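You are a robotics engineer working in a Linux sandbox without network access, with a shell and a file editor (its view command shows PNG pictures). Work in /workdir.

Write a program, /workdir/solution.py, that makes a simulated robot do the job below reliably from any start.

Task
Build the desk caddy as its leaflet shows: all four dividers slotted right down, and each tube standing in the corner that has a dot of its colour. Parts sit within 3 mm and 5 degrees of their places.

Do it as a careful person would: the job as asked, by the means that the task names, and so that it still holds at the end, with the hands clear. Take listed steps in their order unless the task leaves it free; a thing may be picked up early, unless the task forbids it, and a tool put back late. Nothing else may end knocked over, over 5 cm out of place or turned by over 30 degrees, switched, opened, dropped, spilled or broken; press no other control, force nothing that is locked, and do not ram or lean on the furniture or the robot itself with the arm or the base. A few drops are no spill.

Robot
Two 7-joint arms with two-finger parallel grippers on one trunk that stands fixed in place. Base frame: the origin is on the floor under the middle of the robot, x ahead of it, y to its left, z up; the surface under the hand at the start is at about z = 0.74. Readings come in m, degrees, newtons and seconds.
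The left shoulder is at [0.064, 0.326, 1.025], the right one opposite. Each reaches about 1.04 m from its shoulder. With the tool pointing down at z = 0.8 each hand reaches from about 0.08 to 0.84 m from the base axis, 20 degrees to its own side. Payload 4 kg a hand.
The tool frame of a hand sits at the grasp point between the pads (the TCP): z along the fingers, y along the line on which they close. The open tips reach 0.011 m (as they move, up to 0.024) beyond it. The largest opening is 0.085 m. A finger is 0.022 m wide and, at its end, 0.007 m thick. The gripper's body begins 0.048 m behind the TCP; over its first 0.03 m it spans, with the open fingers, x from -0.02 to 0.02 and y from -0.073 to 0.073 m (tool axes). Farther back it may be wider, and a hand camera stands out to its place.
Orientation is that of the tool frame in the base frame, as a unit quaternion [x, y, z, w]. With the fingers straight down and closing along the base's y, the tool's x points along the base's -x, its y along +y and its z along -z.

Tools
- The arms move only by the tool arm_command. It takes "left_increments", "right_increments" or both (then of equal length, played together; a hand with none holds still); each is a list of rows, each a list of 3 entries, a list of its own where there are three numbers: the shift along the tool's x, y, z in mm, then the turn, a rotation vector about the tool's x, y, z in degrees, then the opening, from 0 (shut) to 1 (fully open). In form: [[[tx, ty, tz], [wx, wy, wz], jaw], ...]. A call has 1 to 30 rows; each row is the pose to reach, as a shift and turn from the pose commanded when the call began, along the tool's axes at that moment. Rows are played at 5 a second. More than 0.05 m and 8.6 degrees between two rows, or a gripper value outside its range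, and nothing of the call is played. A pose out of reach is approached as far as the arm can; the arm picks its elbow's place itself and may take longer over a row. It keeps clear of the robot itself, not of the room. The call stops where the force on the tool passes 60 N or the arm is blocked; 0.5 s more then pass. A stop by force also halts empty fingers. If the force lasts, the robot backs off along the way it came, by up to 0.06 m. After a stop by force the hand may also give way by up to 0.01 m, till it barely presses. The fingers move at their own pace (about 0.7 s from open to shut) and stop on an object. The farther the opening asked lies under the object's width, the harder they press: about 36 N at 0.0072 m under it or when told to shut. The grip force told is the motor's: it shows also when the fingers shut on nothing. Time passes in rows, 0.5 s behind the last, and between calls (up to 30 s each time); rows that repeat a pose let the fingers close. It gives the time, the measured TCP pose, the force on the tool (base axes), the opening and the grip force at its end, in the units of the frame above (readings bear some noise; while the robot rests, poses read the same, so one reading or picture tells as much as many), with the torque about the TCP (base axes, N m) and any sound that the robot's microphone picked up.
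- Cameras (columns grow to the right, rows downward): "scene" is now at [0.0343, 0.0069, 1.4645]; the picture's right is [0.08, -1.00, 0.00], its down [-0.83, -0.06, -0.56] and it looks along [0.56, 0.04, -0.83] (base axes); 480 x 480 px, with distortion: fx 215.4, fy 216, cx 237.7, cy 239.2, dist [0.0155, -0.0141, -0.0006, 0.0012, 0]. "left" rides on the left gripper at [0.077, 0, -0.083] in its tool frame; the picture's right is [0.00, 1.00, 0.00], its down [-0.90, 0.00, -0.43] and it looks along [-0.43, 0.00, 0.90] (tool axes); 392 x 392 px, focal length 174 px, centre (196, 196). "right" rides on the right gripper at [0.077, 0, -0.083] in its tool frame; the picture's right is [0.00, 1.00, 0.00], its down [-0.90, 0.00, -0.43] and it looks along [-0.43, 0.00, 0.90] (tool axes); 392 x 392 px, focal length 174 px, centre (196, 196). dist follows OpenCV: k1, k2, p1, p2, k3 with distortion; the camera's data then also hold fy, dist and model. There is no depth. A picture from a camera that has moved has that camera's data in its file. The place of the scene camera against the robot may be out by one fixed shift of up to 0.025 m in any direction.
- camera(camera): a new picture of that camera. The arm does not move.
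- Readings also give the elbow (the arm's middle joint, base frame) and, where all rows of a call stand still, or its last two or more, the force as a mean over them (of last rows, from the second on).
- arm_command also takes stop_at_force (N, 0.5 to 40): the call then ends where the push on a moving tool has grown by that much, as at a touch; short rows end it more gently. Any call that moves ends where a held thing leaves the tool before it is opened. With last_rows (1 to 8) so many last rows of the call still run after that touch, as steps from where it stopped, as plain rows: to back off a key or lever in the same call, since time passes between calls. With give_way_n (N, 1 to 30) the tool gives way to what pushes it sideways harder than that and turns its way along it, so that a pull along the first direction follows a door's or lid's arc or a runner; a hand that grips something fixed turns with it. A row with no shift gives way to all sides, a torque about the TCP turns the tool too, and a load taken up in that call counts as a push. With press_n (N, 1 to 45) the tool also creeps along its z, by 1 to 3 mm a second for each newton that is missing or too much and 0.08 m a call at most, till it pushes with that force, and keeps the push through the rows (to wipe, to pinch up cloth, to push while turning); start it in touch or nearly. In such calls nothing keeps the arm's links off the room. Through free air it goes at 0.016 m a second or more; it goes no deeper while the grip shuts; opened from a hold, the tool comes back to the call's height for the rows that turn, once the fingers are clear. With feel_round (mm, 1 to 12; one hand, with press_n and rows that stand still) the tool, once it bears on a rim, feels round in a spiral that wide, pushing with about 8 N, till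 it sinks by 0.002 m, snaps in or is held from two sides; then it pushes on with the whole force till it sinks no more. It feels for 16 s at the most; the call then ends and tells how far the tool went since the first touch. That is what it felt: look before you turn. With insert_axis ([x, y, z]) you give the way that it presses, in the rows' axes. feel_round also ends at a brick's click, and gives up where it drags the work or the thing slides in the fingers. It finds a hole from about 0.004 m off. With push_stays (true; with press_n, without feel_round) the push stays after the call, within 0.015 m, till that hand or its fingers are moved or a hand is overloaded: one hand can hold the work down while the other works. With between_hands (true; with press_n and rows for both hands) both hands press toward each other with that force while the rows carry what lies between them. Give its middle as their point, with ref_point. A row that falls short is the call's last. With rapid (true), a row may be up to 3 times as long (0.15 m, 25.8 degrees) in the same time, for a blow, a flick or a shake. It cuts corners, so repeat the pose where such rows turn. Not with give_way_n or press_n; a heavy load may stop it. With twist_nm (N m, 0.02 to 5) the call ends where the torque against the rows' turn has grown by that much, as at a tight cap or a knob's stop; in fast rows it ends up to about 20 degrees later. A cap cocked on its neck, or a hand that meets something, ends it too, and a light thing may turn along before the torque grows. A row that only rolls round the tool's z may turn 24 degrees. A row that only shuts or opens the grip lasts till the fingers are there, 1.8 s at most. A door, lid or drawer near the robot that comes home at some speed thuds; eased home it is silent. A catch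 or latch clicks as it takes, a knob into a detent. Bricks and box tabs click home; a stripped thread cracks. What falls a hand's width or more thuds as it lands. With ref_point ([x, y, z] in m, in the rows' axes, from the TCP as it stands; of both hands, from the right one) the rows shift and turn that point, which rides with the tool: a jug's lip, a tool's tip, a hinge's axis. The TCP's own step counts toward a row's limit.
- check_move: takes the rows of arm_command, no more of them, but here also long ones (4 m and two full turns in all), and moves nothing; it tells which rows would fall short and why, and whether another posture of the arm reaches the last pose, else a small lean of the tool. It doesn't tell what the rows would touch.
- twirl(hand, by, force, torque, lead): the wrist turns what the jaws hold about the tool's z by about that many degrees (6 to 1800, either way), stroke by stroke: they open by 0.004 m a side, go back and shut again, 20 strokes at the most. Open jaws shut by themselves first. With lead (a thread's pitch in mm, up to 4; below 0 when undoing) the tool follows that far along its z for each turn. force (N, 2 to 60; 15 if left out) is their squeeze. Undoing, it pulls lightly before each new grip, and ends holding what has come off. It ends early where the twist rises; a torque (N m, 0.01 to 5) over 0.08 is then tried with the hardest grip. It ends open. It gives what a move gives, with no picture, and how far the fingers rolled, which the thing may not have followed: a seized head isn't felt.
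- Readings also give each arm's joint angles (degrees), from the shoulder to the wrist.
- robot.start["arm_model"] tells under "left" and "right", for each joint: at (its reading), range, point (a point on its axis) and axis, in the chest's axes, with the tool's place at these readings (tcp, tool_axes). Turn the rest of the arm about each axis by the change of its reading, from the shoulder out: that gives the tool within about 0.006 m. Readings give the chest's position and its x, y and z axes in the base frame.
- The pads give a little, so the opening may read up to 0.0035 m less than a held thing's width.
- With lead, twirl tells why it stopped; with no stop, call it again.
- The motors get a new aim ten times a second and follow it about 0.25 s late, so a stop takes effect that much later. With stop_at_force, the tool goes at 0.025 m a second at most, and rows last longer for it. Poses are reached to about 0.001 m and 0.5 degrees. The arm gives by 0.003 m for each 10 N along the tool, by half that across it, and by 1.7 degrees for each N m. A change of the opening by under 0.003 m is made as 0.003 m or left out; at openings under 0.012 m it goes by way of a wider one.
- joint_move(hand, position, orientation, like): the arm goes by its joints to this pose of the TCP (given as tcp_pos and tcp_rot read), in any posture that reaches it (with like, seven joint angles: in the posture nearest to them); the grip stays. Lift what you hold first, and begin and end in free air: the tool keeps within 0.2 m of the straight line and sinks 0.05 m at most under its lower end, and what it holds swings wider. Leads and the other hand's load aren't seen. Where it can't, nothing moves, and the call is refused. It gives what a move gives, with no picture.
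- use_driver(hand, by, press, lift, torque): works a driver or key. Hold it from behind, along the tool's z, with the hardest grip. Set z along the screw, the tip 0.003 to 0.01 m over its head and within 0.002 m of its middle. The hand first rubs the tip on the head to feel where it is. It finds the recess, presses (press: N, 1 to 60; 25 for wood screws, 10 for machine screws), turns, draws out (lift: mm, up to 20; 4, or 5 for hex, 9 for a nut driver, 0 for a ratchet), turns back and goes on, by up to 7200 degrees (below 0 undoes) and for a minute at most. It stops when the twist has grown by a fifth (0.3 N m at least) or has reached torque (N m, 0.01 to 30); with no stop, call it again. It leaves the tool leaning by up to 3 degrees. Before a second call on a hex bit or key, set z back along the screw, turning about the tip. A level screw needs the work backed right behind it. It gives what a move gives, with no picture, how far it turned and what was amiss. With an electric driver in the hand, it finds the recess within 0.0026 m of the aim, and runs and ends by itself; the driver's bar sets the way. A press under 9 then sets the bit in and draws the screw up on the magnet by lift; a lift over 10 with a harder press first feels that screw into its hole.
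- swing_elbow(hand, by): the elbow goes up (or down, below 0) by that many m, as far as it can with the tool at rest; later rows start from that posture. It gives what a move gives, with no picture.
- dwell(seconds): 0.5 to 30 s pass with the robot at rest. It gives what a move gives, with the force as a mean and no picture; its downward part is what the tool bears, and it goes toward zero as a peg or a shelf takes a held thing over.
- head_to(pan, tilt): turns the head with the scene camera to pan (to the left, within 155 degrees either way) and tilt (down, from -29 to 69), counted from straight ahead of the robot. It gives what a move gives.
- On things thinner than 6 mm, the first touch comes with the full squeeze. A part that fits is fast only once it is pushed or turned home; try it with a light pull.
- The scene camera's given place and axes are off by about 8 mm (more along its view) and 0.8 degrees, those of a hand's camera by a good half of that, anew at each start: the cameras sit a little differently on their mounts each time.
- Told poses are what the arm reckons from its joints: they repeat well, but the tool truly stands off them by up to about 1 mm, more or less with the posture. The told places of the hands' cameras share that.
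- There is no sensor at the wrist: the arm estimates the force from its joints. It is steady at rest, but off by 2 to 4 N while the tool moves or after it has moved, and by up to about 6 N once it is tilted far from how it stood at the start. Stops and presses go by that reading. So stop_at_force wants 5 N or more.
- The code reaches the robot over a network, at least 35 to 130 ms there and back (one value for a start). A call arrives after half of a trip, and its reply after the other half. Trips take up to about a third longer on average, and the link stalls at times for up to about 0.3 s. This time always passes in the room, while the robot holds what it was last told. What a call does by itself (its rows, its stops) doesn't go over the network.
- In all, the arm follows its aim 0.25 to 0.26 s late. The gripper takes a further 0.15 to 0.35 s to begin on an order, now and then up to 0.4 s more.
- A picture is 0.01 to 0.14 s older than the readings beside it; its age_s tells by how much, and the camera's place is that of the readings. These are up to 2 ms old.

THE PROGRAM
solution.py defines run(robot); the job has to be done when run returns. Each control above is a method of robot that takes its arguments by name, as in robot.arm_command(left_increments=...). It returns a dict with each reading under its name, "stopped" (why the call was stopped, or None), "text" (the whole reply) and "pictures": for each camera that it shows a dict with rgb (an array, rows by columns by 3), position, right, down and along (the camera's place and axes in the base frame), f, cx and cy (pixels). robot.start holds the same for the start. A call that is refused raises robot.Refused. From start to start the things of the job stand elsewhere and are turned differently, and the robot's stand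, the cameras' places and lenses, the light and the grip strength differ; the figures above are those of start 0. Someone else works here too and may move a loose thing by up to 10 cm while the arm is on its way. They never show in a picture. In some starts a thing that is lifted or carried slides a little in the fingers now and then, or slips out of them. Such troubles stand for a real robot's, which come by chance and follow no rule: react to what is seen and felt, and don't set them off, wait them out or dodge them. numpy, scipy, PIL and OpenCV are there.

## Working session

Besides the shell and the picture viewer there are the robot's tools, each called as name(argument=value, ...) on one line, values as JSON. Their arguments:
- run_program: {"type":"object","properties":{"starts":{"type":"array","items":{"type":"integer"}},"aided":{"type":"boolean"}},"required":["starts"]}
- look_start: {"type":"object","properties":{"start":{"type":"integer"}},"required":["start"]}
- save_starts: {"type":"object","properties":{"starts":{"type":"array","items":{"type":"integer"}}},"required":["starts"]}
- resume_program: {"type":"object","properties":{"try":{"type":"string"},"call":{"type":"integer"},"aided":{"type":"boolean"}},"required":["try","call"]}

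Start 0 reads:
time: 0.0
left_tcp_pos: [0.4676, 0.2781, 1.0847]
left_tcp_rot: [-0.001, 1.0, 0.0, 0.0]
left_ft_force: [0.0, 0.0, 0.0]
left_ft_torque: [0.0, 0.0, 0.0]
left_grip_width: 0.0851
left_grasp_force: 0.1
left_joint angles: [136.6, -44.1, 79.5, 85.3, 44.1, 100.6, 129.1]
left_elbow: [0.2771, 0.5201, 1.3322]
right_tcp_pos: [0.4451, -0.1178, 1.0614]
right_tcp_rot: [0.0, 1.0, -0.001, 0.0]
right_ft_force: [0.0, 0.0, 0.0]
right_ft_torque: [0.0, 0.0, 0.0]
right_grip_width: 0.0851
right_grasp_force: 0.0
right_joint angles: [4.0, 22.0, -36.9, 80.9, 13.2, 81.5, 139.2]
right_elbow: [0.214, -0.326, 1.4158]
chest position: [-0.0002, -0.0001, 1.0249]
chest axes: [[1.0, 0.0, 0.0], [0.0, 1.0, 0.0], [0.0, 0.0, 1.0]]
head pan, tilt: [4.4, 56.2]
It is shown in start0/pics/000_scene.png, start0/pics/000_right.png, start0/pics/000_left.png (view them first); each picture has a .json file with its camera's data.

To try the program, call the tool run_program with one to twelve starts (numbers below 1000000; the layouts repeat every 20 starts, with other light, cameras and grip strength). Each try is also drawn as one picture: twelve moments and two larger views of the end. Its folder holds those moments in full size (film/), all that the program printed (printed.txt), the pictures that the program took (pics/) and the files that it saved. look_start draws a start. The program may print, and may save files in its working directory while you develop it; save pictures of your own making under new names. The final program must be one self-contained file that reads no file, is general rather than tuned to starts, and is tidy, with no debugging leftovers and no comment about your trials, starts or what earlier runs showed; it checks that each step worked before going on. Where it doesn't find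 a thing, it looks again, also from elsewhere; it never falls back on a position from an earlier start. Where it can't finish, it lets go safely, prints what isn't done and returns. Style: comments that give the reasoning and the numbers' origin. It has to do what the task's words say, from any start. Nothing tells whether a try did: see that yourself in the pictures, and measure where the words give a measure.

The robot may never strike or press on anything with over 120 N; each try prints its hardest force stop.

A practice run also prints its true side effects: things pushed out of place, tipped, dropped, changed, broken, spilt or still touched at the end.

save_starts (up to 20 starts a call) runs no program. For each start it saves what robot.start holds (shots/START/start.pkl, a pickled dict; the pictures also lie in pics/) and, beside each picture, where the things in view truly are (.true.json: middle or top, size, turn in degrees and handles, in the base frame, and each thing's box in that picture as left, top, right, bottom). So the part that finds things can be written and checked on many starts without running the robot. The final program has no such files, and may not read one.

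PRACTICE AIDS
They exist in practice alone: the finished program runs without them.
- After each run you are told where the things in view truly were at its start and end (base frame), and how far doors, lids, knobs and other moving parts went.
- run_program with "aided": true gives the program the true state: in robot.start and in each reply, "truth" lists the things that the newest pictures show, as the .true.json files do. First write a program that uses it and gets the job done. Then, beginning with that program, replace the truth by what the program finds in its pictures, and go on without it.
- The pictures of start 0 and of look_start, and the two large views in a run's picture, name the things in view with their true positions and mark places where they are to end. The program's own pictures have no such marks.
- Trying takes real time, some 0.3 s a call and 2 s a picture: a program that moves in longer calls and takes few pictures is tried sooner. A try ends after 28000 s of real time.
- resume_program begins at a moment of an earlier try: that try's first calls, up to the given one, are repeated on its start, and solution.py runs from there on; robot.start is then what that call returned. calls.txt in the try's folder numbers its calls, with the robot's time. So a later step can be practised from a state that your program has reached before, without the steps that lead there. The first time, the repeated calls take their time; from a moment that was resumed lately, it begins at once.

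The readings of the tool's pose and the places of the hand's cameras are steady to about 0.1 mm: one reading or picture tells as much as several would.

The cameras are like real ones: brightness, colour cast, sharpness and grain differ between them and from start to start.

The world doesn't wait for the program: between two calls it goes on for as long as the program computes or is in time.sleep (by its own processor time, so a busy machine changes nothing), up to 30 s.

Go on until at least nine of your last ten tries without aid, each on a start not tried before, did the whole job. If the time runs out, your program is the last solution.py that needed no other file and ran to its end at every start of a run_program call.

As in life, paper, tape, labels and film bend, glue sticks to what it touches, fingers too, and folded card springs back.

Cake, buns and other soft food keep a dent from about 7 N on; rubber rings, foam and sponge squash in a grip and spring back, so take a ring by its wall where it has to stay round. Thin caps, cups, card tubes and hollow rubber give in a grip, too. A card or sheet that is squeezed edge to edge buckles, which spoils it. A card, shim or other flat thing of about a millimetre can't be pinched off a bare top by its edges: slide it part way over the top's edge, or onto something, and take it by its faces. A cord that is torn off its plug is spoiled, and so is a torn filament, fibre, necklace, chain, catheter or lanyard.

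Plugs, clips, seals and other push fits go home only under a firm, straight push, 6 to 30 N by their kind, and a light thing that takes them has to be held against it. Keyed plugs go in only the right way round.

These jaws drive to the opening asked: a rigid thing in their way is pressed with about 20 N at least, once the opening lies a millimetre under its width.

```bash
cd /workdir; ls -laR . | head -50; cat start0/pics/*.json
```

```text
.:
total 16
drwxr-xr-x  4 agent agent 4096 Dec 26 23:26 .
drwxr-xr-x 22 root  root  4096 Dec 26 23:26 ..
drwxr-xr-x  2 agent agent 4096 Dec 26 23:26 pics
drwxr-xr-x  3 agent agent 4096 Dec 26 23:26 start0

./pics:
total 8
drwxr-xr-x 2 agent agent 4096 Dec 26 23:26 .
drwxr-xr-x 4 agent agent 4096 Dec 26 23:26 ..

./start0:
total 12
drwxr-xr-x 3 agent agent 4096 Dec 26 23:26 .
drwxr-xr-x 4 agent agent 4096 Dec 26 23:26 ..
drwxr-xr-x 2 agent agent 4096 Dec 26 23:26 pics

./start0/pics:
total 716
drwxr-xr-x 2 agent agent   4096 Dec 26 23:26 .
drwxr-xr-x 3 agent agent   4096 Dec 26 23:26 ..
-rw-r--r-- 1 agent agent    196 Jan  1  1970 000_left.json
-rw-r--r-- 1 agent agent 206809 Jan  1  1970 000_left.png
-rw-r--r-- 1 agent agent    194 Jan  1  1970 000_right.json
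-rw-r--r-- 1 agent agent 207578 Jan  1  1970 000_right.png
-rw-r--r-- 1 agent agent    276 Jan  1  1970 000_scene.json
-rw-r--r-- 1 agent agent 294901 Jan  1  1970 000_scene.png
{"position": [0.3909, 0.2778, 1.1674], "right": [-0.0014, 1.0, -0.0002], "down": [0.9023, 0.0014, 0.4312], "along": [0.4312, 0.0004, -0.9023], "f": 174.0, "cx": 196.0, "cy": 196.0, "age_s": 0.115}{"position": [0.3689, -0.1178, 1.1445], "right": [-0.0004, 1.0, -0.0012], "down": [0.9028, 0.0009, 0.43], "along": [0.43, -0.0009, -0.9028], "f": 174.0, "cx": 196.0, "cy": 196.0, "age_s": 0.118}{"position": [0.0343, 0.0069, 1.4645], "right": [0.0765, -0.9971, 0.0], "down": [-0.8283, -0.0635, -0.5567], "along": [0.5551, 0.0426, -0.8307], "f": 215.4, "cx": 237.7, "cy": 239.2, "fy": 216.0, "dist": [0.0155, -0.0141, -0.0006, 0.0012, 0], "model": "radial", "age_s": 0.11}
```

View /workdir/start0/pics/000_scene.png

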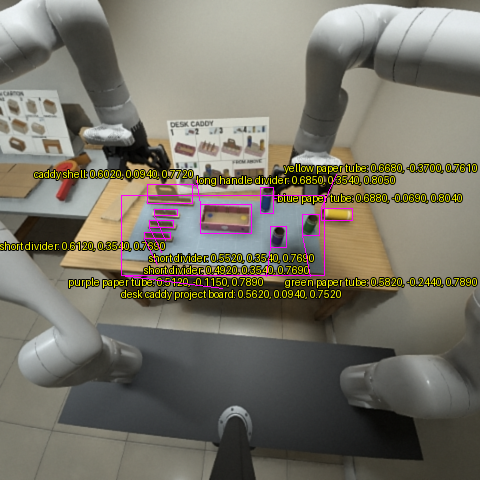

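View /workdir/start0/pics/000_right.png

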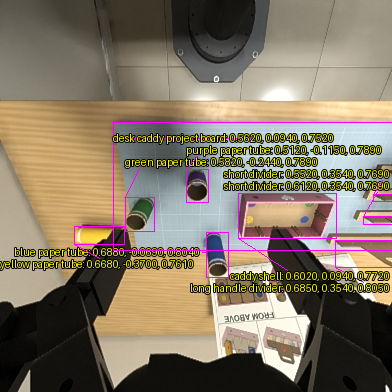

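View /workdir/start0/pics/000_left.png

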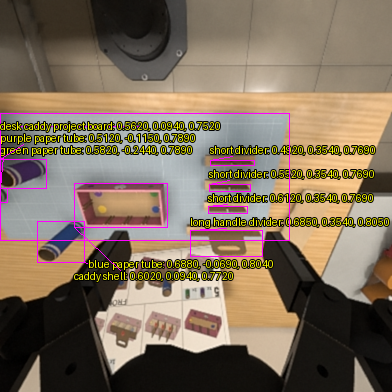

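save_starts(starts=[0,1,2,3,4,5,6,7,8,9,10,11,12,13,14,15,16,17,18,19])

```text
shots/0: start.pkl, pics/000_scene.true.json, pics/000_right.true.json, pics/000_left.true.json
shots/1: start.pkl, pics/000_scene.true.json, pics/000_right.true.json, pics/000_left.true.json
shots/2: start.pkl, pics/000_scene.true.json, pics/000_right.true.json, pics/000_left.true.json
shots/3: start.pkl, pics/000_scene.true.json, pics/000_right.true.json, pics/000_left.true.json
shots/4: start.pkl, pics/000_scene.true.json, pics/000_right.true.json, pics/000_left.true.json
shots/5: start.pkl, pics/000_scene.true.json, pics/000_right.true.json, pics/000_left.true.json
shots/6: start.pkl, pics/000_scene.true.json, pics/000_right.true.json, pics/000_left.true.json
shots/7: start.pkl, pics/000_scene.true.json, pics/000_right.true.json, pics/000_left.true.json
shots/8: start.pkl, pics/000_scene.true.json, pics/000_right.true.json, pics/000_left.true.json
shots/9: start.pkl, pics/000_scene.true.json, pics/000_right.true.json, pics/000_left.true.json
shots/10: start.pkl, pics/000_scene.true.json, pics/000_right.true.json, pics/000_left.true.json
shots/11: start.pkl, pics/000_scene.true.json, pics/000_right.true.json, pics/000_left.true.json
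shots/12: start.pkl, pics/000_scene.true.json, pics/000_right.true.json, pics/000_left.true.json
shots/13: start.pkl, pics/000_scene.true.json, pics/000_right.true.json, pics/000_left.true.json
shots/14: start.pkl, pics/000_scene.true.json, pics/000_right.true.json, pics/000_left.true.json
shots/15: start.pkl, pics/000_scene.true.json, pics/000_right.true.json, pics/000_left.true.json
shots/16: start.pkl, pics/000_scene.true.json, pics/000_right.true.json, pics/000_left.true.json
shots/17: start.pkl, pics/000_scene.true.json, pics/000_right.true.json, pics/000_left.true.json
shots/18: start.pkl, pics/000_scene.true.json, pics/000_right.true.json, pics/000_left.true.json
shots/19: start.pkl, pics/000_scene.true.json, pics/000_right.true.json, pics/000_left.true.json
```

```bash
cd /workdir; ls -R shots/0; cat shots/0/pics/000_scene.true.json; python3 -c "
import pickle
d=pickle.load(open('shots/0/start.pkl','rb'))
for k,v in d.items():
    if k=='pictures':
        for c,p in v.items(): print(c,{a:(b if a!='rgb' else b.shape) for a,b in p.items()})
    else: print(k,repr(v))
"; nproc; free -g; python3 -V; pip list 2>/dev/null
```

```text
shots/0:
pics
start.pkl

shots/0/pics:
000_left.json
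000_left.png
000_left.true.json
000_right.json
000_right.png
000_right.true.json
000_scene.json
000_scene.png
000_scene.true.json
{"time_s": 0.0, "things": [{"name": "short divider", "centre": [0.612, 0.354, 0.769], "size": [0.092, 0.003, 0.041], "yaw": -90.0, "tilt": 0, "foot_top_z": [0.749, 0.79], "box": [154, 209, 177, 215]}, {"name": "short divider", "centre": [0.552, 0.354, 0.769], "size": [0.092, 0.003, 0.041], "yaw": -90.0, "tilt": 0, "foot_top_z": [0.749, 0.79], "box": [149, 220, 173, 227]}, {"name": "short divider", "centre": [0.492, 0.354, 0.769], "size": [0.092, 0.003, 0.041], "yaw": -90.0, "tilt": 0, "foot_top_z": [0.749, 0.79], "box": [144, 232, 170, 238]}, {"name": "long handle divider", "centre": [0.685, 0.354, 0.805], "size": [0.189, 0.003, 0.112], "yaw": -90.0, "tilt": 2, "foot_top_z": [0.749, 0.861], "box": [147, 184, 192, 203]}, {"name": "blue paper tube", "centre": [0.688, -0.069, 0.804], "size": [0.042, 0.042, 0.11], "yaw": 122.0, "tilt": 0, "foot_top_z": [0.749, 0.859], "box": [260, 187, 273, 213]}, {"name": "yellow paper tube", "centre": [0.668, -0.37, 0.761], "size": [0.042, 0.042, 0.11], "yaw": -3.0, "tilt": 90, "foot_top_z": [0.734, 0.789], "box": [321, 208, 352, 220]}, {"name": "green paper tube", "centre": [0.582, -0.244, 0.789], "size": [0.042, 0.042, 0.08], "yaw": -132.0, "tilt": 0, "foot_top_z": [0.749, 0.829], "box": [302, 214, 319, 235]}, {"name": "purple paper tube", "centre": [0.512, -0.115, 0.789], "size": [0.042, 0.042, 0.08], "yaw": 24.0, "tilt": 0, "foot_top_z": [0.749, 0.829], "box": [270, 226, 286, 247]}, {"name": "desk caddy project board", "centre": [0.562, 0.094, 0.752], "size": [0.76, 0.34, 0.025], "yaw": -90.0, "tilt": 0, "foot_top_z": [0.74, 0.765], "box": [121, 195, 324, 275]}, {"name": "caddy shell", "centre": [0.602, 0.094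, 0.772], "size": [0.198, 0.101, 0.046], "yaw": -90.0, "tilt": 0, "foot_top_z": [0.749, 0.795], "box": [200, 204, 251, 233]}]}stopped None
text 'time: 0.0\nleft_tcp_pos: [0.4676, 0.2781, 1.0847]\nleft_tcp_rot: [-0.001, 1.0, 0.0, 0.0]\nleft_ft_force: [0.0, 0.0, 0.0]\nleft_ft_torque: [0.0, 0.0, 0.0]\nleft_grip_width: 0.0851\nleft_grasp_force: 0.1\nleft_joint angles: [136.6, -44.1, 79.5, 85.3, 44.1, 100.6, 129.1]\nleft_elbow: [0.2771, 0.5201, 1.3322]\nright_tcp_pos: [0.4451, -0.1178, 1.0614]\nright_tcp_rot: [0.0, 1.0, -0.001, 0.0]\nright_ft_force: [0.0, 0.0, 0.0]\nright_ft_torque: [0.0, 0.0, 0.0]\nright_grip_width: 0.0851\nright_grasp_force: 0.0\nright_joint angles: [4.0, 22.0, -36.9, 80.9, 13.2, 81.5, 139.2]\nright_elbow: [0.214, -0.326, 1.4158]\nchest position: [-0.0002, -0.0001, 1.0249]\nchest axes: [[1.0, 0.0, 0.0], [0.0, 1.0, 0.0], [0.0, 0.0, 1.0]]\nhead pan, tilt: [4.4, 56.2]'
time 0.0
left_tcp_pos [0.4676, 0.2781, 1.0847]
left_tcp_rot [-0.001, 1.0, 0.0, 0.0]
left_ft_force [0.0, 0.0, 0.0]
left_ft_torque [0.0, 0.0, 0.0]
left_grip_width 0.0851
left_grasp_force 0.1
left_joint angles [136.6, -44.1, 79.5, 85.3, 44.1, 100.6, 129.1]
left_elbow [0.2771, 0.5201, 1.3322]
right_tcp_pos [0.4451, -0.1178, 1.0614]
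right_tcp_rot [0.0, 1.0, -0.001, 0.0]
right_ft_force [0.0, 0.0, 0.0]
right_ft_torque [0.0, 0.0, 0.0]
right_grip_width 0.0851
right_grasp_force 0.0
right_joint angles [4.0, 22.0, -36.9, 80.9, 13.2, 81.5, 139.2]
right_elbow [0.214, -0.326, 1.4158]
chest position [-0.0002, -0.0001, 1.0249]
chest axes [[1.0, 0.0, 0.0], [0.0, 1.0, 0.0], [0.0, 0.0, 1.0]]
head pan, tilt [4.4, 56.2]
scene {'position': array([0.0343, 0.0069, 1.4645]), 'right': array([ 0.0765, -0.9971,  0.    ]), 'down': array([-0.8283, -0.0635, -0.5567]), 'along': array([ 0.5551,  0.0426, -0.8307]), 'f': 215.4, 'cx': 237.7, 'cy': 239.2, 'fy': 216.0, 'dist': array([ 0.0155, -0.0141, -0.0006,  0.0012,  0.    ]), 'model': 'radial', 'age_s': 0.11, 'rgb': (480, 480, 3)}
right {'position': array([ 0.3689, -0.1178,  1.1445]), 'right': array([-4.0e-04,  1.0e+00, -1.2e-03]), 'down': array([9.028e-01, 9.000e-04, 4.300e-01]), 'along': array([ 4.300e-01, -9.000e-04, -9.028e-01]), 'f': 174.0, 'cx': 196.0, 'cy': 196.0, 'age_s': 0.118, 'rgb': (392, 392, 3)}
left {'position': array([0.3909, 0.2778, 1.1674]), 'right': array([-1.4e-03,  1.0e+00, -2.0e-04]), 'down': array([0.9023, 0.0014, 0.4312]), 'along': array([ 4.312e-01,  4.000e-04, -9.023e-01]), 'f': 174.0, 'cx': 196.0, 'cy': 196.0, 'age_s': 0.115, 'rgb': (392, 392, 3)}
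arm_model {'left': {'at': [136.6, -44.05, 79.54, 85.27, 44.1, 100.61, 129.08], 'range': [[-175.0, 175.0], [-126.0, 126.0], [-175.0, 175.0], [2.0, 145.0], [-175.0, 175.0], [-117.0, 117.0], [-175.0, 175.0]], 'point': [[0.06, 0.33, -0.1284], [0.0637, 0.3261, 0.0], [0.1744, 0.422, 0.1512], [0.2766, 0.5202, 0.3068], [0.4018, 0.3591, 0.3497], [0.4674, 0.2783, 0.3693], [0.4674, 0.2781, 0.2018]], 'axis': [[0.0, 0.0, -1.0], [0.6871, -0.7266, 0.0], [0.5052, 0.4777, 0.7187], [0.6382, 0.3538, -0.6838], [0.6206, -0.762, 0.185], [0.7754, 0.6315, 0.0002], [0.0008, -0.0006, -1.0]], 'slides': [False, False, False, False, False, False, False], 'tcp': [0.4675, 0.278, 0.0598], 'tool_axes': [[-1.0, -0.0014, -0.0008], [-0.0014, 1.0, -0.0006], [0.0008, -0.0006, -1.0]]}, 'right': {'at': [4.04, 21.98, -36.89, 80.89, 13.19, 81.49, 139.17], 'range': [[-175.0, 175.0], [-126.0, 126.0], [-175.0, 175.0], [2.0, 145.0], [-175.0, 175.0], [-117.0, 117.0], [-175.0, 175.0]], 'point': [[0.06, -0.33, -0.1284], [0.0604, -0.3354, 0.0], [0.1394, -0.3362, 0.1951], [0.214, -0.3258, 0.3916], [0.366, -0.1861, 0.362], [0.4451, -0.1174, 0.3462], [0.445, -0.1175, 0.1788]], 'axis': [[0.0, 0.0, 1.0], [-0.0705, 0.9975, 0.0], [-0.3734, -0.0264, -0.9273], [-0.6116, 0.7586, 0.2247], [-0.7479, -0.647, 0.1488], [-0.6544, 0.7562, -0.0009], [0.0001, 0.0013, 1.0]], 'slides': [False, False, False, False, False, False, False], 'tcp': [0.445, -0.1177, 0.0367], 'tool_axes': [[-1.0, -0.0007, 0.0001], [-0.0007, 1.0, -0.0013], [-0.0001, -0.0013, -1.0]]}}
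2
               total        used        free      shared  buff/cache   available
Mem:               3           0           3           0           0           3
Swap:              0           0           0
Python 3.13.15
```

```bash
cd /workdir; python3 -c "
import json
for s in range(20):
    seen={}
    for c in ['scene','left','right']:
        for t in json.load(open(f'shots/{s}/pics/000_{c}.true.json'))['things']:
            seen[(t['name'],tuple(t['centre']))]=t
    print('---',s)
    for t in seen.values():
        print('  ',t['name'],t['centre'],t['size'],t['yaw'],t['tilt'],t['foot_top_z'], {k:v for k,v in t.items() if k not in ('name','centre','size','yaw','tilt','foot_top_z','box')} or '')
"
python3 -c "
import cv2,numpy as np
for c in ['scene','left','right']:
  for k in range(2):
    ims=[cv2.imread(f'shots/{s}/pics/000_{c}.png') for s in range(k*10,k*10+10)]
    if c=='scene': ims=[cv2.resize(i[90:330,60:420],None,fx=1.5,fy=1.5,interpolation=cv2.INTER_CUBIC) for i in ims]
    ims+= [np.zeros_like(ims[0])]*2
    n=3 if c=='scene' else 4
    cv2.imwrite(f'/tmp/m_{c}{k}.png',np.vstack([np.hstack(ims[i:i+n]) for i in range(0,12,n)]))
"
```

```text
--- 0
   short divider [0.612, 0.354, 0.769] [0.092, 0.003, 0.041] -90.0 0 [0.749, 0.79] 
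   short divider [0.552, 0.354, 0.769] [0.092, 0.003, 0.041] -90.0 0 [0.749, 0.79] 
   short divider [0.492, 0.354, 0.769] [0.092, 0.003, 0.041] -90.0 0 [0.749, 0.79] 
   long handle divider [0.685, 0.354, 0.805] [0.189, 0.003, 0.112] -90.0 2 [0.749, 0.861] 
   blue paper tube [0.688, -0.069, 0.804] [0.042, 0.042, 0.11] 122.0 0 [0.749, 0.859] 
   yellow paper tube [0.668, -0.37, 0.761] [0.042, 0.042, 0.11] -3.0 90 [0.734, 0.789] 
   green paper tube [0.582, -0.244, 0.789] [0.042, 0.042, 0.08] -132.0 0 [0.749, 0.829] 
   purple paper tube [0.512, -0.115, 0.789] [0.042, 0.042, 0.08] 24.0 0 [0.749, 0.829] 
   desk caddy project board [0.562, 0.094, 0.752] [0.76, 0.34, 0.025] -90.0 0 [0.74, 0.765] 
   caddy shell [0.602, 0.094, 0.772] [0.198, 0.101, 0.046] -90.0 0 [0.749, 0.795] 
--- 1
   short divider [0.512, 0.354, 0.769] [0.092, 0.003, 0.041] -90.0 0 [0.749, 0.79] 
   short divider [0.452, 0.354, 0.769] [0.092, 0.003, 0.041] -90.0 0 [0.749, 0.79] 
   short divider [0.392, 0.354, 0.769] [0.092, 0.003, 0.041] -90.0 0 [0.749, 0.79] 
   long handle divider [0.585, 0.354, 0.805] [0.189, 0.003, 0.112] -90.0 2 [0.749, 0.861] 
   blue paper tube [0.601, -0.08, 0.804] [0.042, 0.042, 0.11] 70.0 0 [0.749, 0.859] 
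   yellow paper tube [0.548, -0.184, 0.804] [0.042, 0.042, 0.11] -79.0 0 [0.749, 0.859] 
   green paper tube [0.494, -0.256, 0.789] [0.042, 0.042, 0.08] -127.0 0 [0.749, 0.829] 
   purple paper tube [0.446, -0.054, 0.789] [0.042, 0.042, 0.08] 4.0 0 [0.749, 0.829] 
   caddy shell [0.502, 0.094, 0.772] [0.198, 0.101, 0.046] -90.0 0 [0.749, 0.795] 
   desk caddy project board [0.462, 0.094, 0.752] [0.76, 0.34, 0.025] -90.0 0 [0.74, 0.765] 
   cardboard base [0.524, 0.578, 0.745] [0.106, 0.238, 0.01] 95.0 0 [0.74, 0.75] 
   desk caddy leaflet [0.761, 0.134, 0.873] [0.42, 0.193, 0.265] -86.0 0 [0.74, 1.005] 
--- 2
   short divider [0.562, 0.404, 0.769] [0.092, 0.003, 0.041] -90.0 0 [0.749, 0.79] 
   short divider [0.502, 0.404, 0.769] [0.092, 0.003, 0.041] -90.0 0 [0.749, 0.79] 
   short divider [0.442, 0.404, 0.769] [0.092, 0.003, 0.041] -90.0 0 [0.749, 0.79] 
   long handle divider [0.635, 0.404, 0.805] [0.189, 0.003, 0.112] -90.0 2 [0.749, 0.861] 
   blue paper tube [0.647, -0.017, 0.804] [0.042, 0.042, 0.11] -123.0 0 [0.749, 0.859] 
   yellow paper tube [0.696, -0.312, 0.76] [0.042, 0.042, 0.11] 19.0 90 [0.735, 0.786] 
   green paper tube [0.499, -0.3, 0.76] [0.042, 0.042, 0.08] 0.0 90 [0.735, 0.786] 
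   purple paper tube [0.474, -0.049, 0.789] [0.042, 0.042, 0.08] 110.0 0 [0.749, 0.829] 
   caddy shell [0.552, 0.144, 0.772] [0.198, 0.101, 0.046] -90.0 0 [0.749, 0.795] 
   desk caddy project board [0.512, 0.144, 0.752] [0.76, 0.34, 0.025] -90.0 0 [0.74, 0.765] 
   desk caddy leaflet [0.812, 0.084, 0.873] [0.42, 0.193, 0.265] -93.0 0 [0.74, 1.005] 
   cardboard base [0.781, 0.6, 0.745] [0.106, 0.238, 0.01] 89.0 0 [0.74, 0.75] 
--- 3
   short divider [0.462, 0.404, 0.769] [0.092, 0.003, 0.041] -90.0 0 [0.749, 0.79] 
   short divider [0.402, 0.404, 0.769] [0.092, 0.003, 0.041] -90.0 0 [0.749, 0.79] 
   short divider [0.342, 0.404, 0.769] [0.092, 0.003, 0.041] -90.0 0 [0.749, 0.79] 
   long handle divider [0.535, 0.404, 0.805] [0.189, 0.003, 0.112] -90.0 2 [0.749, 0.861] 
   blue paper tube [0.508, -0.033, 0.804] [0.042, 0.042, 0.11] 50.0 0 [0.749, 0.859] 
   yellow paper tube [0.548, -0.204, 0.804] [0.042, 0.042, 0.11] -51.0 0 [0.749, 0.859] 
   green paper tube [0.36, -0.216, 0.789] [0.042, 0.042, 0.08] -121.0 0 [0.749, 0.829] 
   purple paper tube [0.374, -0.067, 0.789] [0.042, 0.042, 0.08] -46.0 0 [0.749, 0.829] 
   caddy shell [0.452, 0.144, 0.772] [0.198, 0.101, 0.046] -90.0 0 [0.749, 0.795] 
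   desk caddy project board [0.412, 0.144, 0.752] [0.76, 0.34, 0.025] -90.0 0 [0.74, 0.765] 
   desk caddy leaflet [0.735, 0.193, 0.873] [0.42, 0.193, 0.265] -85.0 0 [0.74, 1.005] 
--- 4
   short divider [0.462, 0.204, 0.769] [0.092, 0.003, 0.041] -90.0 0 [0.749, 0.79] 
   short divider [0.402, 0.204, 0.769] [0.092, 0.003, 0.041] -90.0 0 [0.749, 0.79] 
   short divider [0.342, 0.204, 0.769] [0.092, 0.003, 0.041] -90.0 0 [0.749, 0.79] 
   long handle divider [0.535, 0.204, 0.805] [0.189, 0.003, 0.112] -90.0 2 [0.749, 0.861] 
   blue paper tube [0.52, -0.23, 0.804] [0.042, 0.042, 0.11] -105.0 0 [0.749, 0.859] 
   yellow paper tube [0.555, -0.377, 0.804] [0.042, 0.042, 0.11] -152.0 0 [0.749, 0.859] 
   green paper tube [0.405, -0.428, 0.789] [0.042, 0.042, 0.08] -21.0 0 [0.749, 0.829] 
   purple paper tube [0.415, -0.273, 0.789] [0.042, 0.042, 0.08] 60.0 0 [0.749, 0.829] 
   caddy shell [0.452, -0.056, 0.772] [0.198, 0.101, 0.046] -90.0 0 [0.749, 0.795] 
   desk caddy project board [0.412, -0.056, 0.752] [0.76, 0.34, 0.025] -90.0 0 [0.74, 0.765] 
   desk caddy leaflet [0.727, -0.118, 0.873] [0.42, 0.193, 0.265] -92.0 0 [0.74, 1.005] 
   cardboard base [0.57, 0.44, 0.745] [0.106, 0.238, 0.01] 76.0 0 [0.74, 0.75] 
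--- 5
   short divider [0.512, 0.354, 0.769] [0.092, 0.003, 0.041] -90.0 0 [0.749, 0.79] 
   short divider [0.452, 0.354, 0.769] [0.092, 0.003, 0.041] -90.0 0 [0.749, 0.79] 
   short divider [0.392, 0.354, 0.769] [0.092, 0.003, 0.041] -90.0 0 [0.749, 0.79] 
   long handle divider [0.585, 0.354, 0.805] [0.189, 0.003, 0.112] -90.0 2 [0.749, 0.861] 
   blue paper tube [0.603, -0.046, 0.804] [0.042, 0.042, 0.11] 174.0 0 [0.749, 0.859] 
   yellow paper tube [0.707, -0.184, 0.76] [0.042, 0.042, 0.11] -88.0 90 [0.735, 0.786] 
   green paper tube [0.424, -0.216, 0.789] [0.042, 0.042, 0.08] -174.0 0 [0.749, 0.829] 
   purple paper tube [0.483, -0.131, 0.789] [0.042, 0.042, 0.08] -94.0 0 [0.749, 0.829] 
   caddy shell [0.502, 0.094, 0.772] [0.198, 0.101, 0.046] -90.0 0 [0.749, 0.795] 
   desk caddy project board [0.462, 0.094, 0.752] [0.76, 0.34, 0.025] -90.0 0 [0.74, 0.765] 
   desk caddy leaflet [0.795, 0.11, 0.873] [0.42, 0.193, 0.265] -82.0 0 [0.74, 1.005] 
--- 6
   short divider [0.512, 0.304, 0.769] [0.092, 0.003, 0.041] -90.0 0 [0.749, 0.79] 
   short divider [0.452, 0.304, 0.769] [0.092, 0.003, 0.041] -90.0 0 [0.749, 0.79] 
   short divider [0.392, 0.304, 0.769] [0.092, 0.003, 0.041] -90.0 0 [0.749, 0.79] 
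   long handle divider [0.585, 0.304, 0.805] [0.189, 0.003, 0.112] -90.0 2 [0.749, 0.861] 
   blue paper tube [0.571, -0.116, 0.804] [0.042, 0.042, 0.11] -78.0 0 [0.749, 0.859] 
   yellow paper tube [0.588, -0.309, 0.804] [0.042, 0.042, 0.11] 158.0 0 [0.749, 0.859] 
   green paper tube [0.492, -0.41, 0.761] [0.042, 0.042, 0.08] -5.0 90 [0.74, 0.782] 
   purple paper tube [0.476, -0.128, 0.789] [0.042, 0.042, 0.08] -9.0 0 [0.749, 0.829] 
   caddy shell [0.502, 0.044, 0.772] [0.198, 0.101, 0.046] -90.0 0 [0.749, 0.795] 
   desk caddy project board [0.462, 0.044, 0.752] [0.76, 0.34, 0.025] -90.0 0 [0.74, 0.765] 
   desk caddy leaflet [0.79, 0.019, 0.873] [0.42, 0.193, 0.265] -94.0 0 [0.74, 1.005] 
--- 7
   short divider [0.512, 0.204, 0.769] [0.092, 0.003, 0.041] -90.0 0 [0.749, 0.79] 
   short divider [0.452, 0.204, 0.769] [0.092, 0.003, 0.041] -90.0 0 [0.749, 0.79] 
   short divider [0.392, 0.204, 0.769] [0.092, 0.003, 0.041] -90.0 0 [0.749, 0.79] 
   long handle divider [0.585, 0.204, 0.805] [0.189, 0.003, 0.112] -90.0 2 [0.749, 0.861] 
   blue paper tube [0.572, -0.246, 0.804] [0.042, 0.042, 0.11] -90.0 0 [0.749, 0.859] 
   yellow paper tube [0.618, -0.376, 0.804] [0.042, 0.042, 0.11] -5.0 0 [0.749, 0.859] 
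   green paper tube [0.49, -0.5, 0.761] [0.042, 0.042, 0.08] 5.0 90 [0.739, 0.784] 
   purple paper tube [0.421, -0.234, 0.789] [0.042, 0.042, 0.08] -46.0 0 [0.749, 0.829] 
   caddy shell [0.502, -0.056, 0.772] [0.198, 0.101, 0.046] -90.0 0 [0.749, 0.795] 
   desk caddy project board [0.462, -0.056, 0.752] [0.76, 0.34, 0.025] -90.0 0 [0.74, 0.765] 
--- 8
   short divider [0.562, 0.304, 0.769] [0.092, 0.003, 0.041] -90.0 0 [0.749, 0.79] 
   short divider [0.502, 0.304, 0.769] [0.092, 0.003, 0.041] -90.0 0 [0.749, 0.79] 
   short divider [0.442, 0.304, 0.769] [0.092, 0.003, 0.041] -90.0 0 [0.749, 0.79] 
   long handle divider [0.635, 0.304, 0.805] [0.189, 0.003, 0.112] -90.0 2 [0.749, 0.861] 
   blue paper tube [0.622, -0.146, 0.804] [0.042, 0.042, 0.11] -90.0 0 [0.749, 0.859] 
   yellow paper tube [0.668, -0.272, 0.804] [0.042, 0.042, 0.11] 17.0 0 [0.749, 0.859] 
   green paper tube [0.499, -0.294, 0.789] [0.042, 0.042, 0.08] -153.0 0 [0.749, 0.829] 
   purple paper tube [0.478, -0.147, 0.789] [0.042, 0.042, 0.08] 16.0 0 [0.749, 0.829] 
   caddy shell [0.552, 0.044, 0.772] [0.198, 0.101, 0.046] -90.0 0 [0.749, 0.795] 
   desk caddy project board [0.512, 0.044, 0.752] [0.76, 0.34, 0.025] -90.0 0 [0.74, 0.765] 
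   desk caddy leaflet [0.817, -0.007, 0.873] [0.42, 0.193, 0.265] -85.0 0 [0.74, 1.005] 
--- 9
   short divider [0.562, 0.404, 0.769] [0.092, 0.003, 0.041] -90.0 0 [0.749, 0.79] 
   short divider [0.502, 0.404, 0.769] [0.092, 0.003, 0.041] -90.0 0 [0.749, 0.79] 
   short divider [0.442, 0.404, 0.769] [0.092, 0.003, 0.041] -90.0 0 [0.749, 0.79] 
   long handle divider [0.635, 0.404, 0.805] [0.189, 0.003, 0.112] -90.0 2 [0.749, 0.861] 
   blue paper tube [0.622, -0.046, 0.804] [0.042, 0.042, 0.11] -90.0 0 [0.749, 0.859] 
   yellow paper tube [0.766, -0.156, 0.76] [0.042, 0.042, 0.11] 90.0 90 [0.735, 0.786] 
   green paper tube [0.493, -0.165, 0.789] [0.042, 0.042, 0.08] -112.0 0 [0.749, 0.829] 
   purple paper tube [0.52, -0.015, 0.789] [0.042, 0.042, 0.08] -109.0 0 [0.749, 0.829] 
   caddy shell [0.552, 0.144, 0.772] [0.198, 0.101, 0.046] -90.0 0 [0.749, 0.795] 
   desk caddy project board [0.512, 0.144, 0.752] [0.76, 0.34, 0.025] -90.0 0 [0.74, 0.765] 
   cardboard base [0.702, 0.64, 0.745] [0.106, 0.238, 0.01] 71.0 0 [0.74, 0.75] 
   desk caddy leaflet [0.833, 0.213, 0.873] [0.42, 0.193, 0.265] -96.0 0 [0.74, 1.005] 
--- 10
   short divider [0.662, 0.204, 0.769] [0.092, 0.003, 0.041] -90.0 0 [0.749, 0.79] 
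   short divider [0.602, 0.204, 0.769] [0.092, 0.003, 0.041] -90.0 0 [0.749, 0.79] 
   short divider [0.542, 0.204, 0.769] [0.092, 0.003, 0.041] -90.0 0 [0.749, 0.79] 
   long handle divider [0.735, 0.204, 0.805] [0.189, 0.003, 0.112] -90.0 2 [0.749, 0.861] 
   blue paper tube [0.717, -0.213, 0.804] [0.042, 0.042, 0.11] -170.0 0 [0.749, 0.859] 
   yellow paper tube [0.719, -0.42, 0.804] [0.042, 0.042, 0.11] 110.0 0 [0.749, 0.859] 
   green paper tube [0.631, -0.323, 0.789] [0.042, 0.042, 0.08] 143.0 0 [0.749, 0.829] 
   purple paper tube [0.56, -0.233, 0.789] [0.042, 0.042, 0.08] 83.0 0 [0.749, 0.829] 
   caddy shell [0.652, -0.056, 0.772] [0.198, 0.101, 0.046] -90.0 0 [0.749, 0.795] 
   desk caddy project board [0.612, -0.056, 0.752] [0.76, 0.34, 0.025] -90.0 0 [0.74, 0.765] 
--- 11
   short divider [0.662, 0.404, 0.769] [0.092, 0.003, 0.041] -90.0 0 [0.749, 0.79] 
   short divider [0.602, 0.404, 0.769] [0.092, 0.003, 0.041] -90.0 0 [0.749, 0.79] 
   short divider [0.542, 0.404, 0.769] [0.092, 0.003, 0.041] -90.0 0 [0.749, 0.79] 
   long handle divider [0.735, 0.404, 0.805] [0.189, 0.003, 0.112] -90.0 2 [0.749, 0.861] 
   blue paper tube [0.751, -0.063, 0.804] [0.042, 0.042, 0.11] -16.0 0 [0.749, 0.859] 
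   yellow paper tube [0.739, -0.21, 0.804] [0.042, 0.042, 0.11] 32.0 0 [0.749, 0.859] 
   green paper tube [0.615, -0.195, 0.789] [0.042, 0.042, 0.08] 30.0 0 [0.749, 0.829] 
   purple paper tube [0.583, -0.038, 0.789] [0.042, 0.042, 0.08] -122.0 0 [0.749, 0.829] 
   desk caddy project board [0.612, 0.144, 0.752] [0.76, 0.34, 0.025] -90.0 0 [0.74, 0.765] 
   caddy shell [0.652, 0.144, 0.772] [0.198, 0.101, 0.046] -90.0 0 [0.749, 0.795] 
--- 12
   short divider [0.612, 0.204, 0.769] [0.092, 0.003, 0.041] -90.0 0 [0.749, 0.79] 
   short divider [0.552, 0.204, 0.769] [0.092, 0.003, 0.041] -90.0 0 [0.749, 0.79] 
   short divider [0.492, 0.204, 0.769] [0.092, 0.003, 0.041] -90.0 0 [0.749, 0.79] 
   long handle divider [0.685, 0.204, 0.805] [0.189, 0.003, 0.112] -90.0 2 [0.749, 0.861] 
   blue paper tube [0.695, -0.204, 0.804] [0.042, 0.042, 0.11] -180.0 0 [0.749, 0.859] 
   yellow paper tube [0.715, -0.372, 0.804] [0.042, 0.042, 0.11] -47.0 0 [0.749, 0.859] 
   green paper tube [0.582, -0.404, 0.789] [0.042, 0.042, 0.08] 77.0 0 [0.749, 0.829] 
   purple paper tube [0.517, -0.281, 0.789] [0.042, 0.042, 0.08] 58.0 0 [0.749, 0.829] 
   caddy shell [0.602, -0.056, 0.772] [0.198, 0.101, 0.046] -90.0 0 [0.749, 0.795] 
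   desk caddy project board [0.562, -0.056, 0.752] [0.76, 0.34, 0.025] -90.0 0 [0.74, 0.765] 
--- 13
   short divider [0.562, 0.204, 0.769] [0.092, 0.003, 0.041] -90.0 0 [0.749, 0.79] 
   short divider [0.502, 0.204, 0.769] [0.092, 0.003, 0.041] -90.0 0 [0.749, 0.79] 
   short divider [0.442, 0.204, 0.769] [0.092, 0.003, 0.041] -90.0 0 [0.749, 0.79] 
   long handle divider [0.635, 0.204, 0.805] [0.189, 0.003, 0.112] -90.0 2 [0.749, 0.861] 
   blue paper tube [0.628, -0.279, 0.804] [0.042, 0.042, 0.11] 119.0 0 [0.749, 0.859] 
   yellow paper tube [0.611, -0.359, 0.804] [0.042, 0.042, 0.11] 29.0 0 [0.749, 0.859] 
   green paper tube [0.517, -0.411, 0.789] [0.042, 0.042, 0.08] 86.0 0 [0.749, 0.829] 
   purple paper tube [0.475, -0.197, 0.789] [0.042, 0.042, 0.08] 154.0 0 [0.749, 0.829] 
   caddy shell [0.552, -0.056, 0.772] [0.198, 0.101, 0.046] -90.0 0 [0.749, 0.795] 
   desk caddy project board [0.512, -0.056, 0.752] [0.76, 0.34, 0.025] -90.0 0 [0.74, 0.765] 
   desk caddy leaflet [0.838, -0.031, 0.873] [0.42, 0.193, 0.265] -91.0 0 [0.74, 1.005] 
--- 14
   short divider [0.512, 0.304, 0.769] [0.092, 0.003, 0.041] -90.0 0 [0.749, 0.79] 
   short divider [0.452, 0.304, 0.769] [0.092, 0.003, 0.041] -90.0 0 [0.749, 0.79] 
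   short divider [0.392, 0.304, 0.769] [0.092, 0.003, 0.041] -90.0 0 [0.749, 0.79] 
   long handle divider [0.585, 0.304, 0.805] [0.189, 0.003, 0.112] -90.0 2 [0.749, 0.861] 
   blue paper tube [0.605, -0.118, 0.804] [0.042, 0.042, 0.11] 146.0 0 [0.749, 0.859] 
   yellow paper tube [0.58, -0.235, 0.804] [0.042, 0.042, 0.11] -84.0 0 [0.749, 0.859] 
   green paper tube [0.481, -0.286, 0.789] [0.042, 0.042, 0.08] -55.0 0 [0.749, 0.829] 
   purple paper tube [0.415, -0.189, 0.789] [0.042, 0.042, 0.08] -6.0 0 [0.749, 0.829] 
   caddy shell [0.502, 0.044, 0.772] [0.198, 0.101, 0.046] -90.0 0 [0.749, 0.795] 
   desk caddy project board [0.462, 0.044, 0.752] [0.76, 0.34, 0.025] -90.0 0 [0.74, 0.765] 
   desk caddy leaflet [0.76, 0.075, 0.873] [0.42, 0.193, 0.265] -88.0 0 [0.74, 1.005] 
   cardboard base [0.721, 0.525, 0.745] [0.106, 0.238, 0.01] 102.0 0 [0.74, 0.75] 
--- 15
   short divider [0.562, 0.354, 0.769] [0.092, 0.003, 0.041] -90.0 0 [0.749, 0.79] 
   short divider [0.502, 0.354, 0.769] [0.092, 0.003, 0.041] -90.0 0 [0.749, 0.79] 
   short divider [0.442, 0.354, 0.769] [0.092, 0.003, 0.041] -90.0 0 [0.749, 0.79] 
   long handle divider [0.635, 0.354, 0.805] [0.189, 0.003, 0.112] -90.0 2 [0.749, 0.861] 
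   blue paper tube [0.652, 0.016, 0.804] [0.042, 0.042, 0.11] 60.0 0 [0.749, 0.859] 
   yellow paper tube [0.764, -0.19, 0.761] [0.042, 0.042, 0.11] 87.0 90 [0.738, 0.784] 
   green paper tube [0.513, -0.174, 0.789] [0.042, 0.042, 0.08] 113.0 0 [0.749, 0.829] 
   purple paper tube [0.472, -0.077, 0.789] [0.042, 0.042, 0.08] 15.0 0 [0.749, 0.829] 
   cardboard base [0.609, 0.58, 0.745] [0.106, 0.238, 0.01] 99.0 0 [0.74, 0.75] 
   caddy shell [0.552, 0.094, 0.772] [0.198, 0.101, 0.046] -90.0 0 [0.749, 0.795] 
   desk caddy project board [0.512, 0.094, 0.752] [0.76, 0.34, 0.025] -90.0 0 [0.74, 0.765] 
--- 16
   short divider [0.512, 0.304, 0.769] [0.092, 0.003, 0.041] -90.0 0 [0.749, 0.79] 
   short divider [0.452, 0.304, 0.769] [0.092, 0.003, 0.041] -90.0 0 [0.749, 0.79] 
   short divider [0.392, 0.304, 0.769] [0.092, 0.003, 0.041] -90.0 0 [0.749, 0.79] 
   long handle divider [0.585, 0.304, 0.805] [0.189, 0.003, 0.112] -90.0 2 [0.749, 0.861] 
   blue paper tube [0.572, -0.146, 0.804] [0.042, 0.042, 0.11] -90.0 0 [0.749, 0.859] 
   yellow paper tube [0.61, -0.422, 0.761] [0.042, 0.042, 0.11] -178.0 90 [0.737, 0.785] 
   green paper tube [0.425, -0.314, 0.789] [0.042, 0.042, 0.08] -166.0 0 [0.749, 0.829] 
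   purple paper tube [0.48, -0.105, 0.789] [0.042, 0.042, 0.08] 178.0 0 [0.749, 0.829] 
   caddy shell [0.502, 0.044, 0.772] [0.198, 0.101, 0.046] -90.0 0 [0.749, 0.795] 
   desk caddy project board [0.462, 0.044, 0.752] [0.76, 0.34, 0.025] -90.0 0 [0.74, 0.765] 
   desk caddy leaflet [0.753, 0.042, 0.873] [0.42, 0.193, 0.265] -87.0 0 [0.74, 1.005] 
--- 17
   short divider [0.612, 0.304, 0.769] [0.092, 0.003, 0.041] -90.0 0 [0.749, 0.79] 
   short divider [0.552, 0.304, 0.769] [0.092, 0.003, 0.041] -90.0 0 [0.749, 0.79] 
   short divider [0.492, 0.304, 0.769] [0.092, 0.003, 0.041] -90.0 0 [0.749, 0.79] 
   long handle divider [0.685, 0.304, 0.805] [0.189, 0.003, 0.112] -90.0 2 [0.749, 0.861] 
   blue paper tube [0.673, -0.164, 0.804] [0.042, 0.042, 0.11] 105.0 0 [0.749, 0.859] 
   yellow paper tube [0.726, -0.248, 0.804] [0.042, 0.042, 0.11] -133.0 0 [0.749, 0.859] 
   green paper tube [0.555, -0.332, 0.789] [0.042, 0.042, 0.08] -71.0 0 [0.749, 0.829] 
   purple paper tube [0.515, -0.191, 0.789] [0.042, 0.042, 0.08] -134.0 0 [0.749, 0.829] 
   desk caddy project board [0.562, 0.044, 0.752] [0.76, 0.34, 0.025] -90.0 0 [0.74, 0.765] 
   caddy shell [0.602, 0.044, 0.772] [0.198, 0.101, 0.046] -90.0 0 [0.749, 0.795] 
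   desk caddy leaflet [0.89, 0.068, 0.873] [0.42, 0.193, 0.265] -100.0 0 [0.74, 1.005] 
--- 18
   short divider [0.562, 0.354, 0.769] [0.092, 0.003, 0.041] -90.0 0 [0.749, 0.79] 
   short divider [0.502, 0.354, 0.769] [0.092, 0.003, 0.041] -90.0 0 [0.749, 0.79] 
   short divider [0.442, 0.354, 0.769] [0.092, 0.003, 0.041] -90.0 0 [0.749, 0.79] 
   long handle divider [0.635, 0.354, 0.805] [0.189, 0.003, 0.112] -90.0 2 [0.749, 0.861] 
   blue paper tube [0.65, -0.034, 0.804] [0.042, 0.042, 0.11] -60.0 0 [0.749, 0.859] 
   yellow paper tube [0.611, -0.194, 0.804] [0.042, 0.042, 0.11] 10.0 0 [0.749, 0.859] 
   green paper tube [0.484, -0.236, 0.789] [0.042, 0.042, 0.08] -22.0 0 [0.749, 0.829] 
   purple paper tube [0.485, -0.055, 0.789] [0.042, 0.042, 0.08] 167.0 0 [0.749, 0.829] 
   caddy shell [0.552, 0.094, 0.772] [0.198, 0.101, 0.046] -90.0 0 [0.749, 0.795] 
   desk caddy project board [0.512, 0.094, 0.752] [0.76, 0.34, 0.025] -90.0 0 [0.74, 0.765] 
   cardboard base [0.784, 0.586, 0.745] [0.106, 0.238, 0.01] 70.0 0 [0.74, 0.75] 
--- 19
   short divider [0.562, 0.354, 0.769] [0.092, 0.003, 0.041] -90.0 0 [0.749, 0.79] 
   short divider [0.502, 0.354, 0.769] [0.092, 0.003, 0.041] -90.0 0 [0.749, 0.79] 
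   short divider [0.442, 0.354, 0.769] [0.092, 0.003, 0.041] -90.0 0 [0.749, 0.79] 
   long handle divider [0.635, 0.354, 0.805] [0.189, 0.003, 0.112] -90.0 2 [0.749, 0.861] 
   blue paper tube [0.618, -0.066, 0.804] [0.042, 0.042, 0.11] -119.0 0 [0.749, 0.859] 
   yellow paper tube [0.678, -0.177, 0.804] [0.042, 0.042, 0.11] 28.0 0 [0.749, 0.859] 
   green paper tube [0.469, -0.22, 0.789] [0.042, 0.042, 0.08] 25.0 0 [0.749, 0.829] 
   purple paper tube [0.53, -0.045, 0.789] [0.042, 0.042, 0.08] -177.0 0 [0.749, 0.829] 
   caddy shell [0.552, 0.094, 0.772] [0.198, 0.101, 0.046] -90.0 0 [0.749, 0.795] 
   desk caddy project board [0.512, 0.094, 0.752] [0.76, 0.34, 0.025] -90.0 0 [0.74, 0.765] 
   cardboard base [0.614, 0.581, 0.745] [0.106, 0.238, 0.01] 92.0 0 [0.74, 0.75] 
   desk caddy leaflet [0.826, 0.132, 0.873] [0.42, 0.193, 0.265] -98.0 0 [0.74, 1.005] 
```

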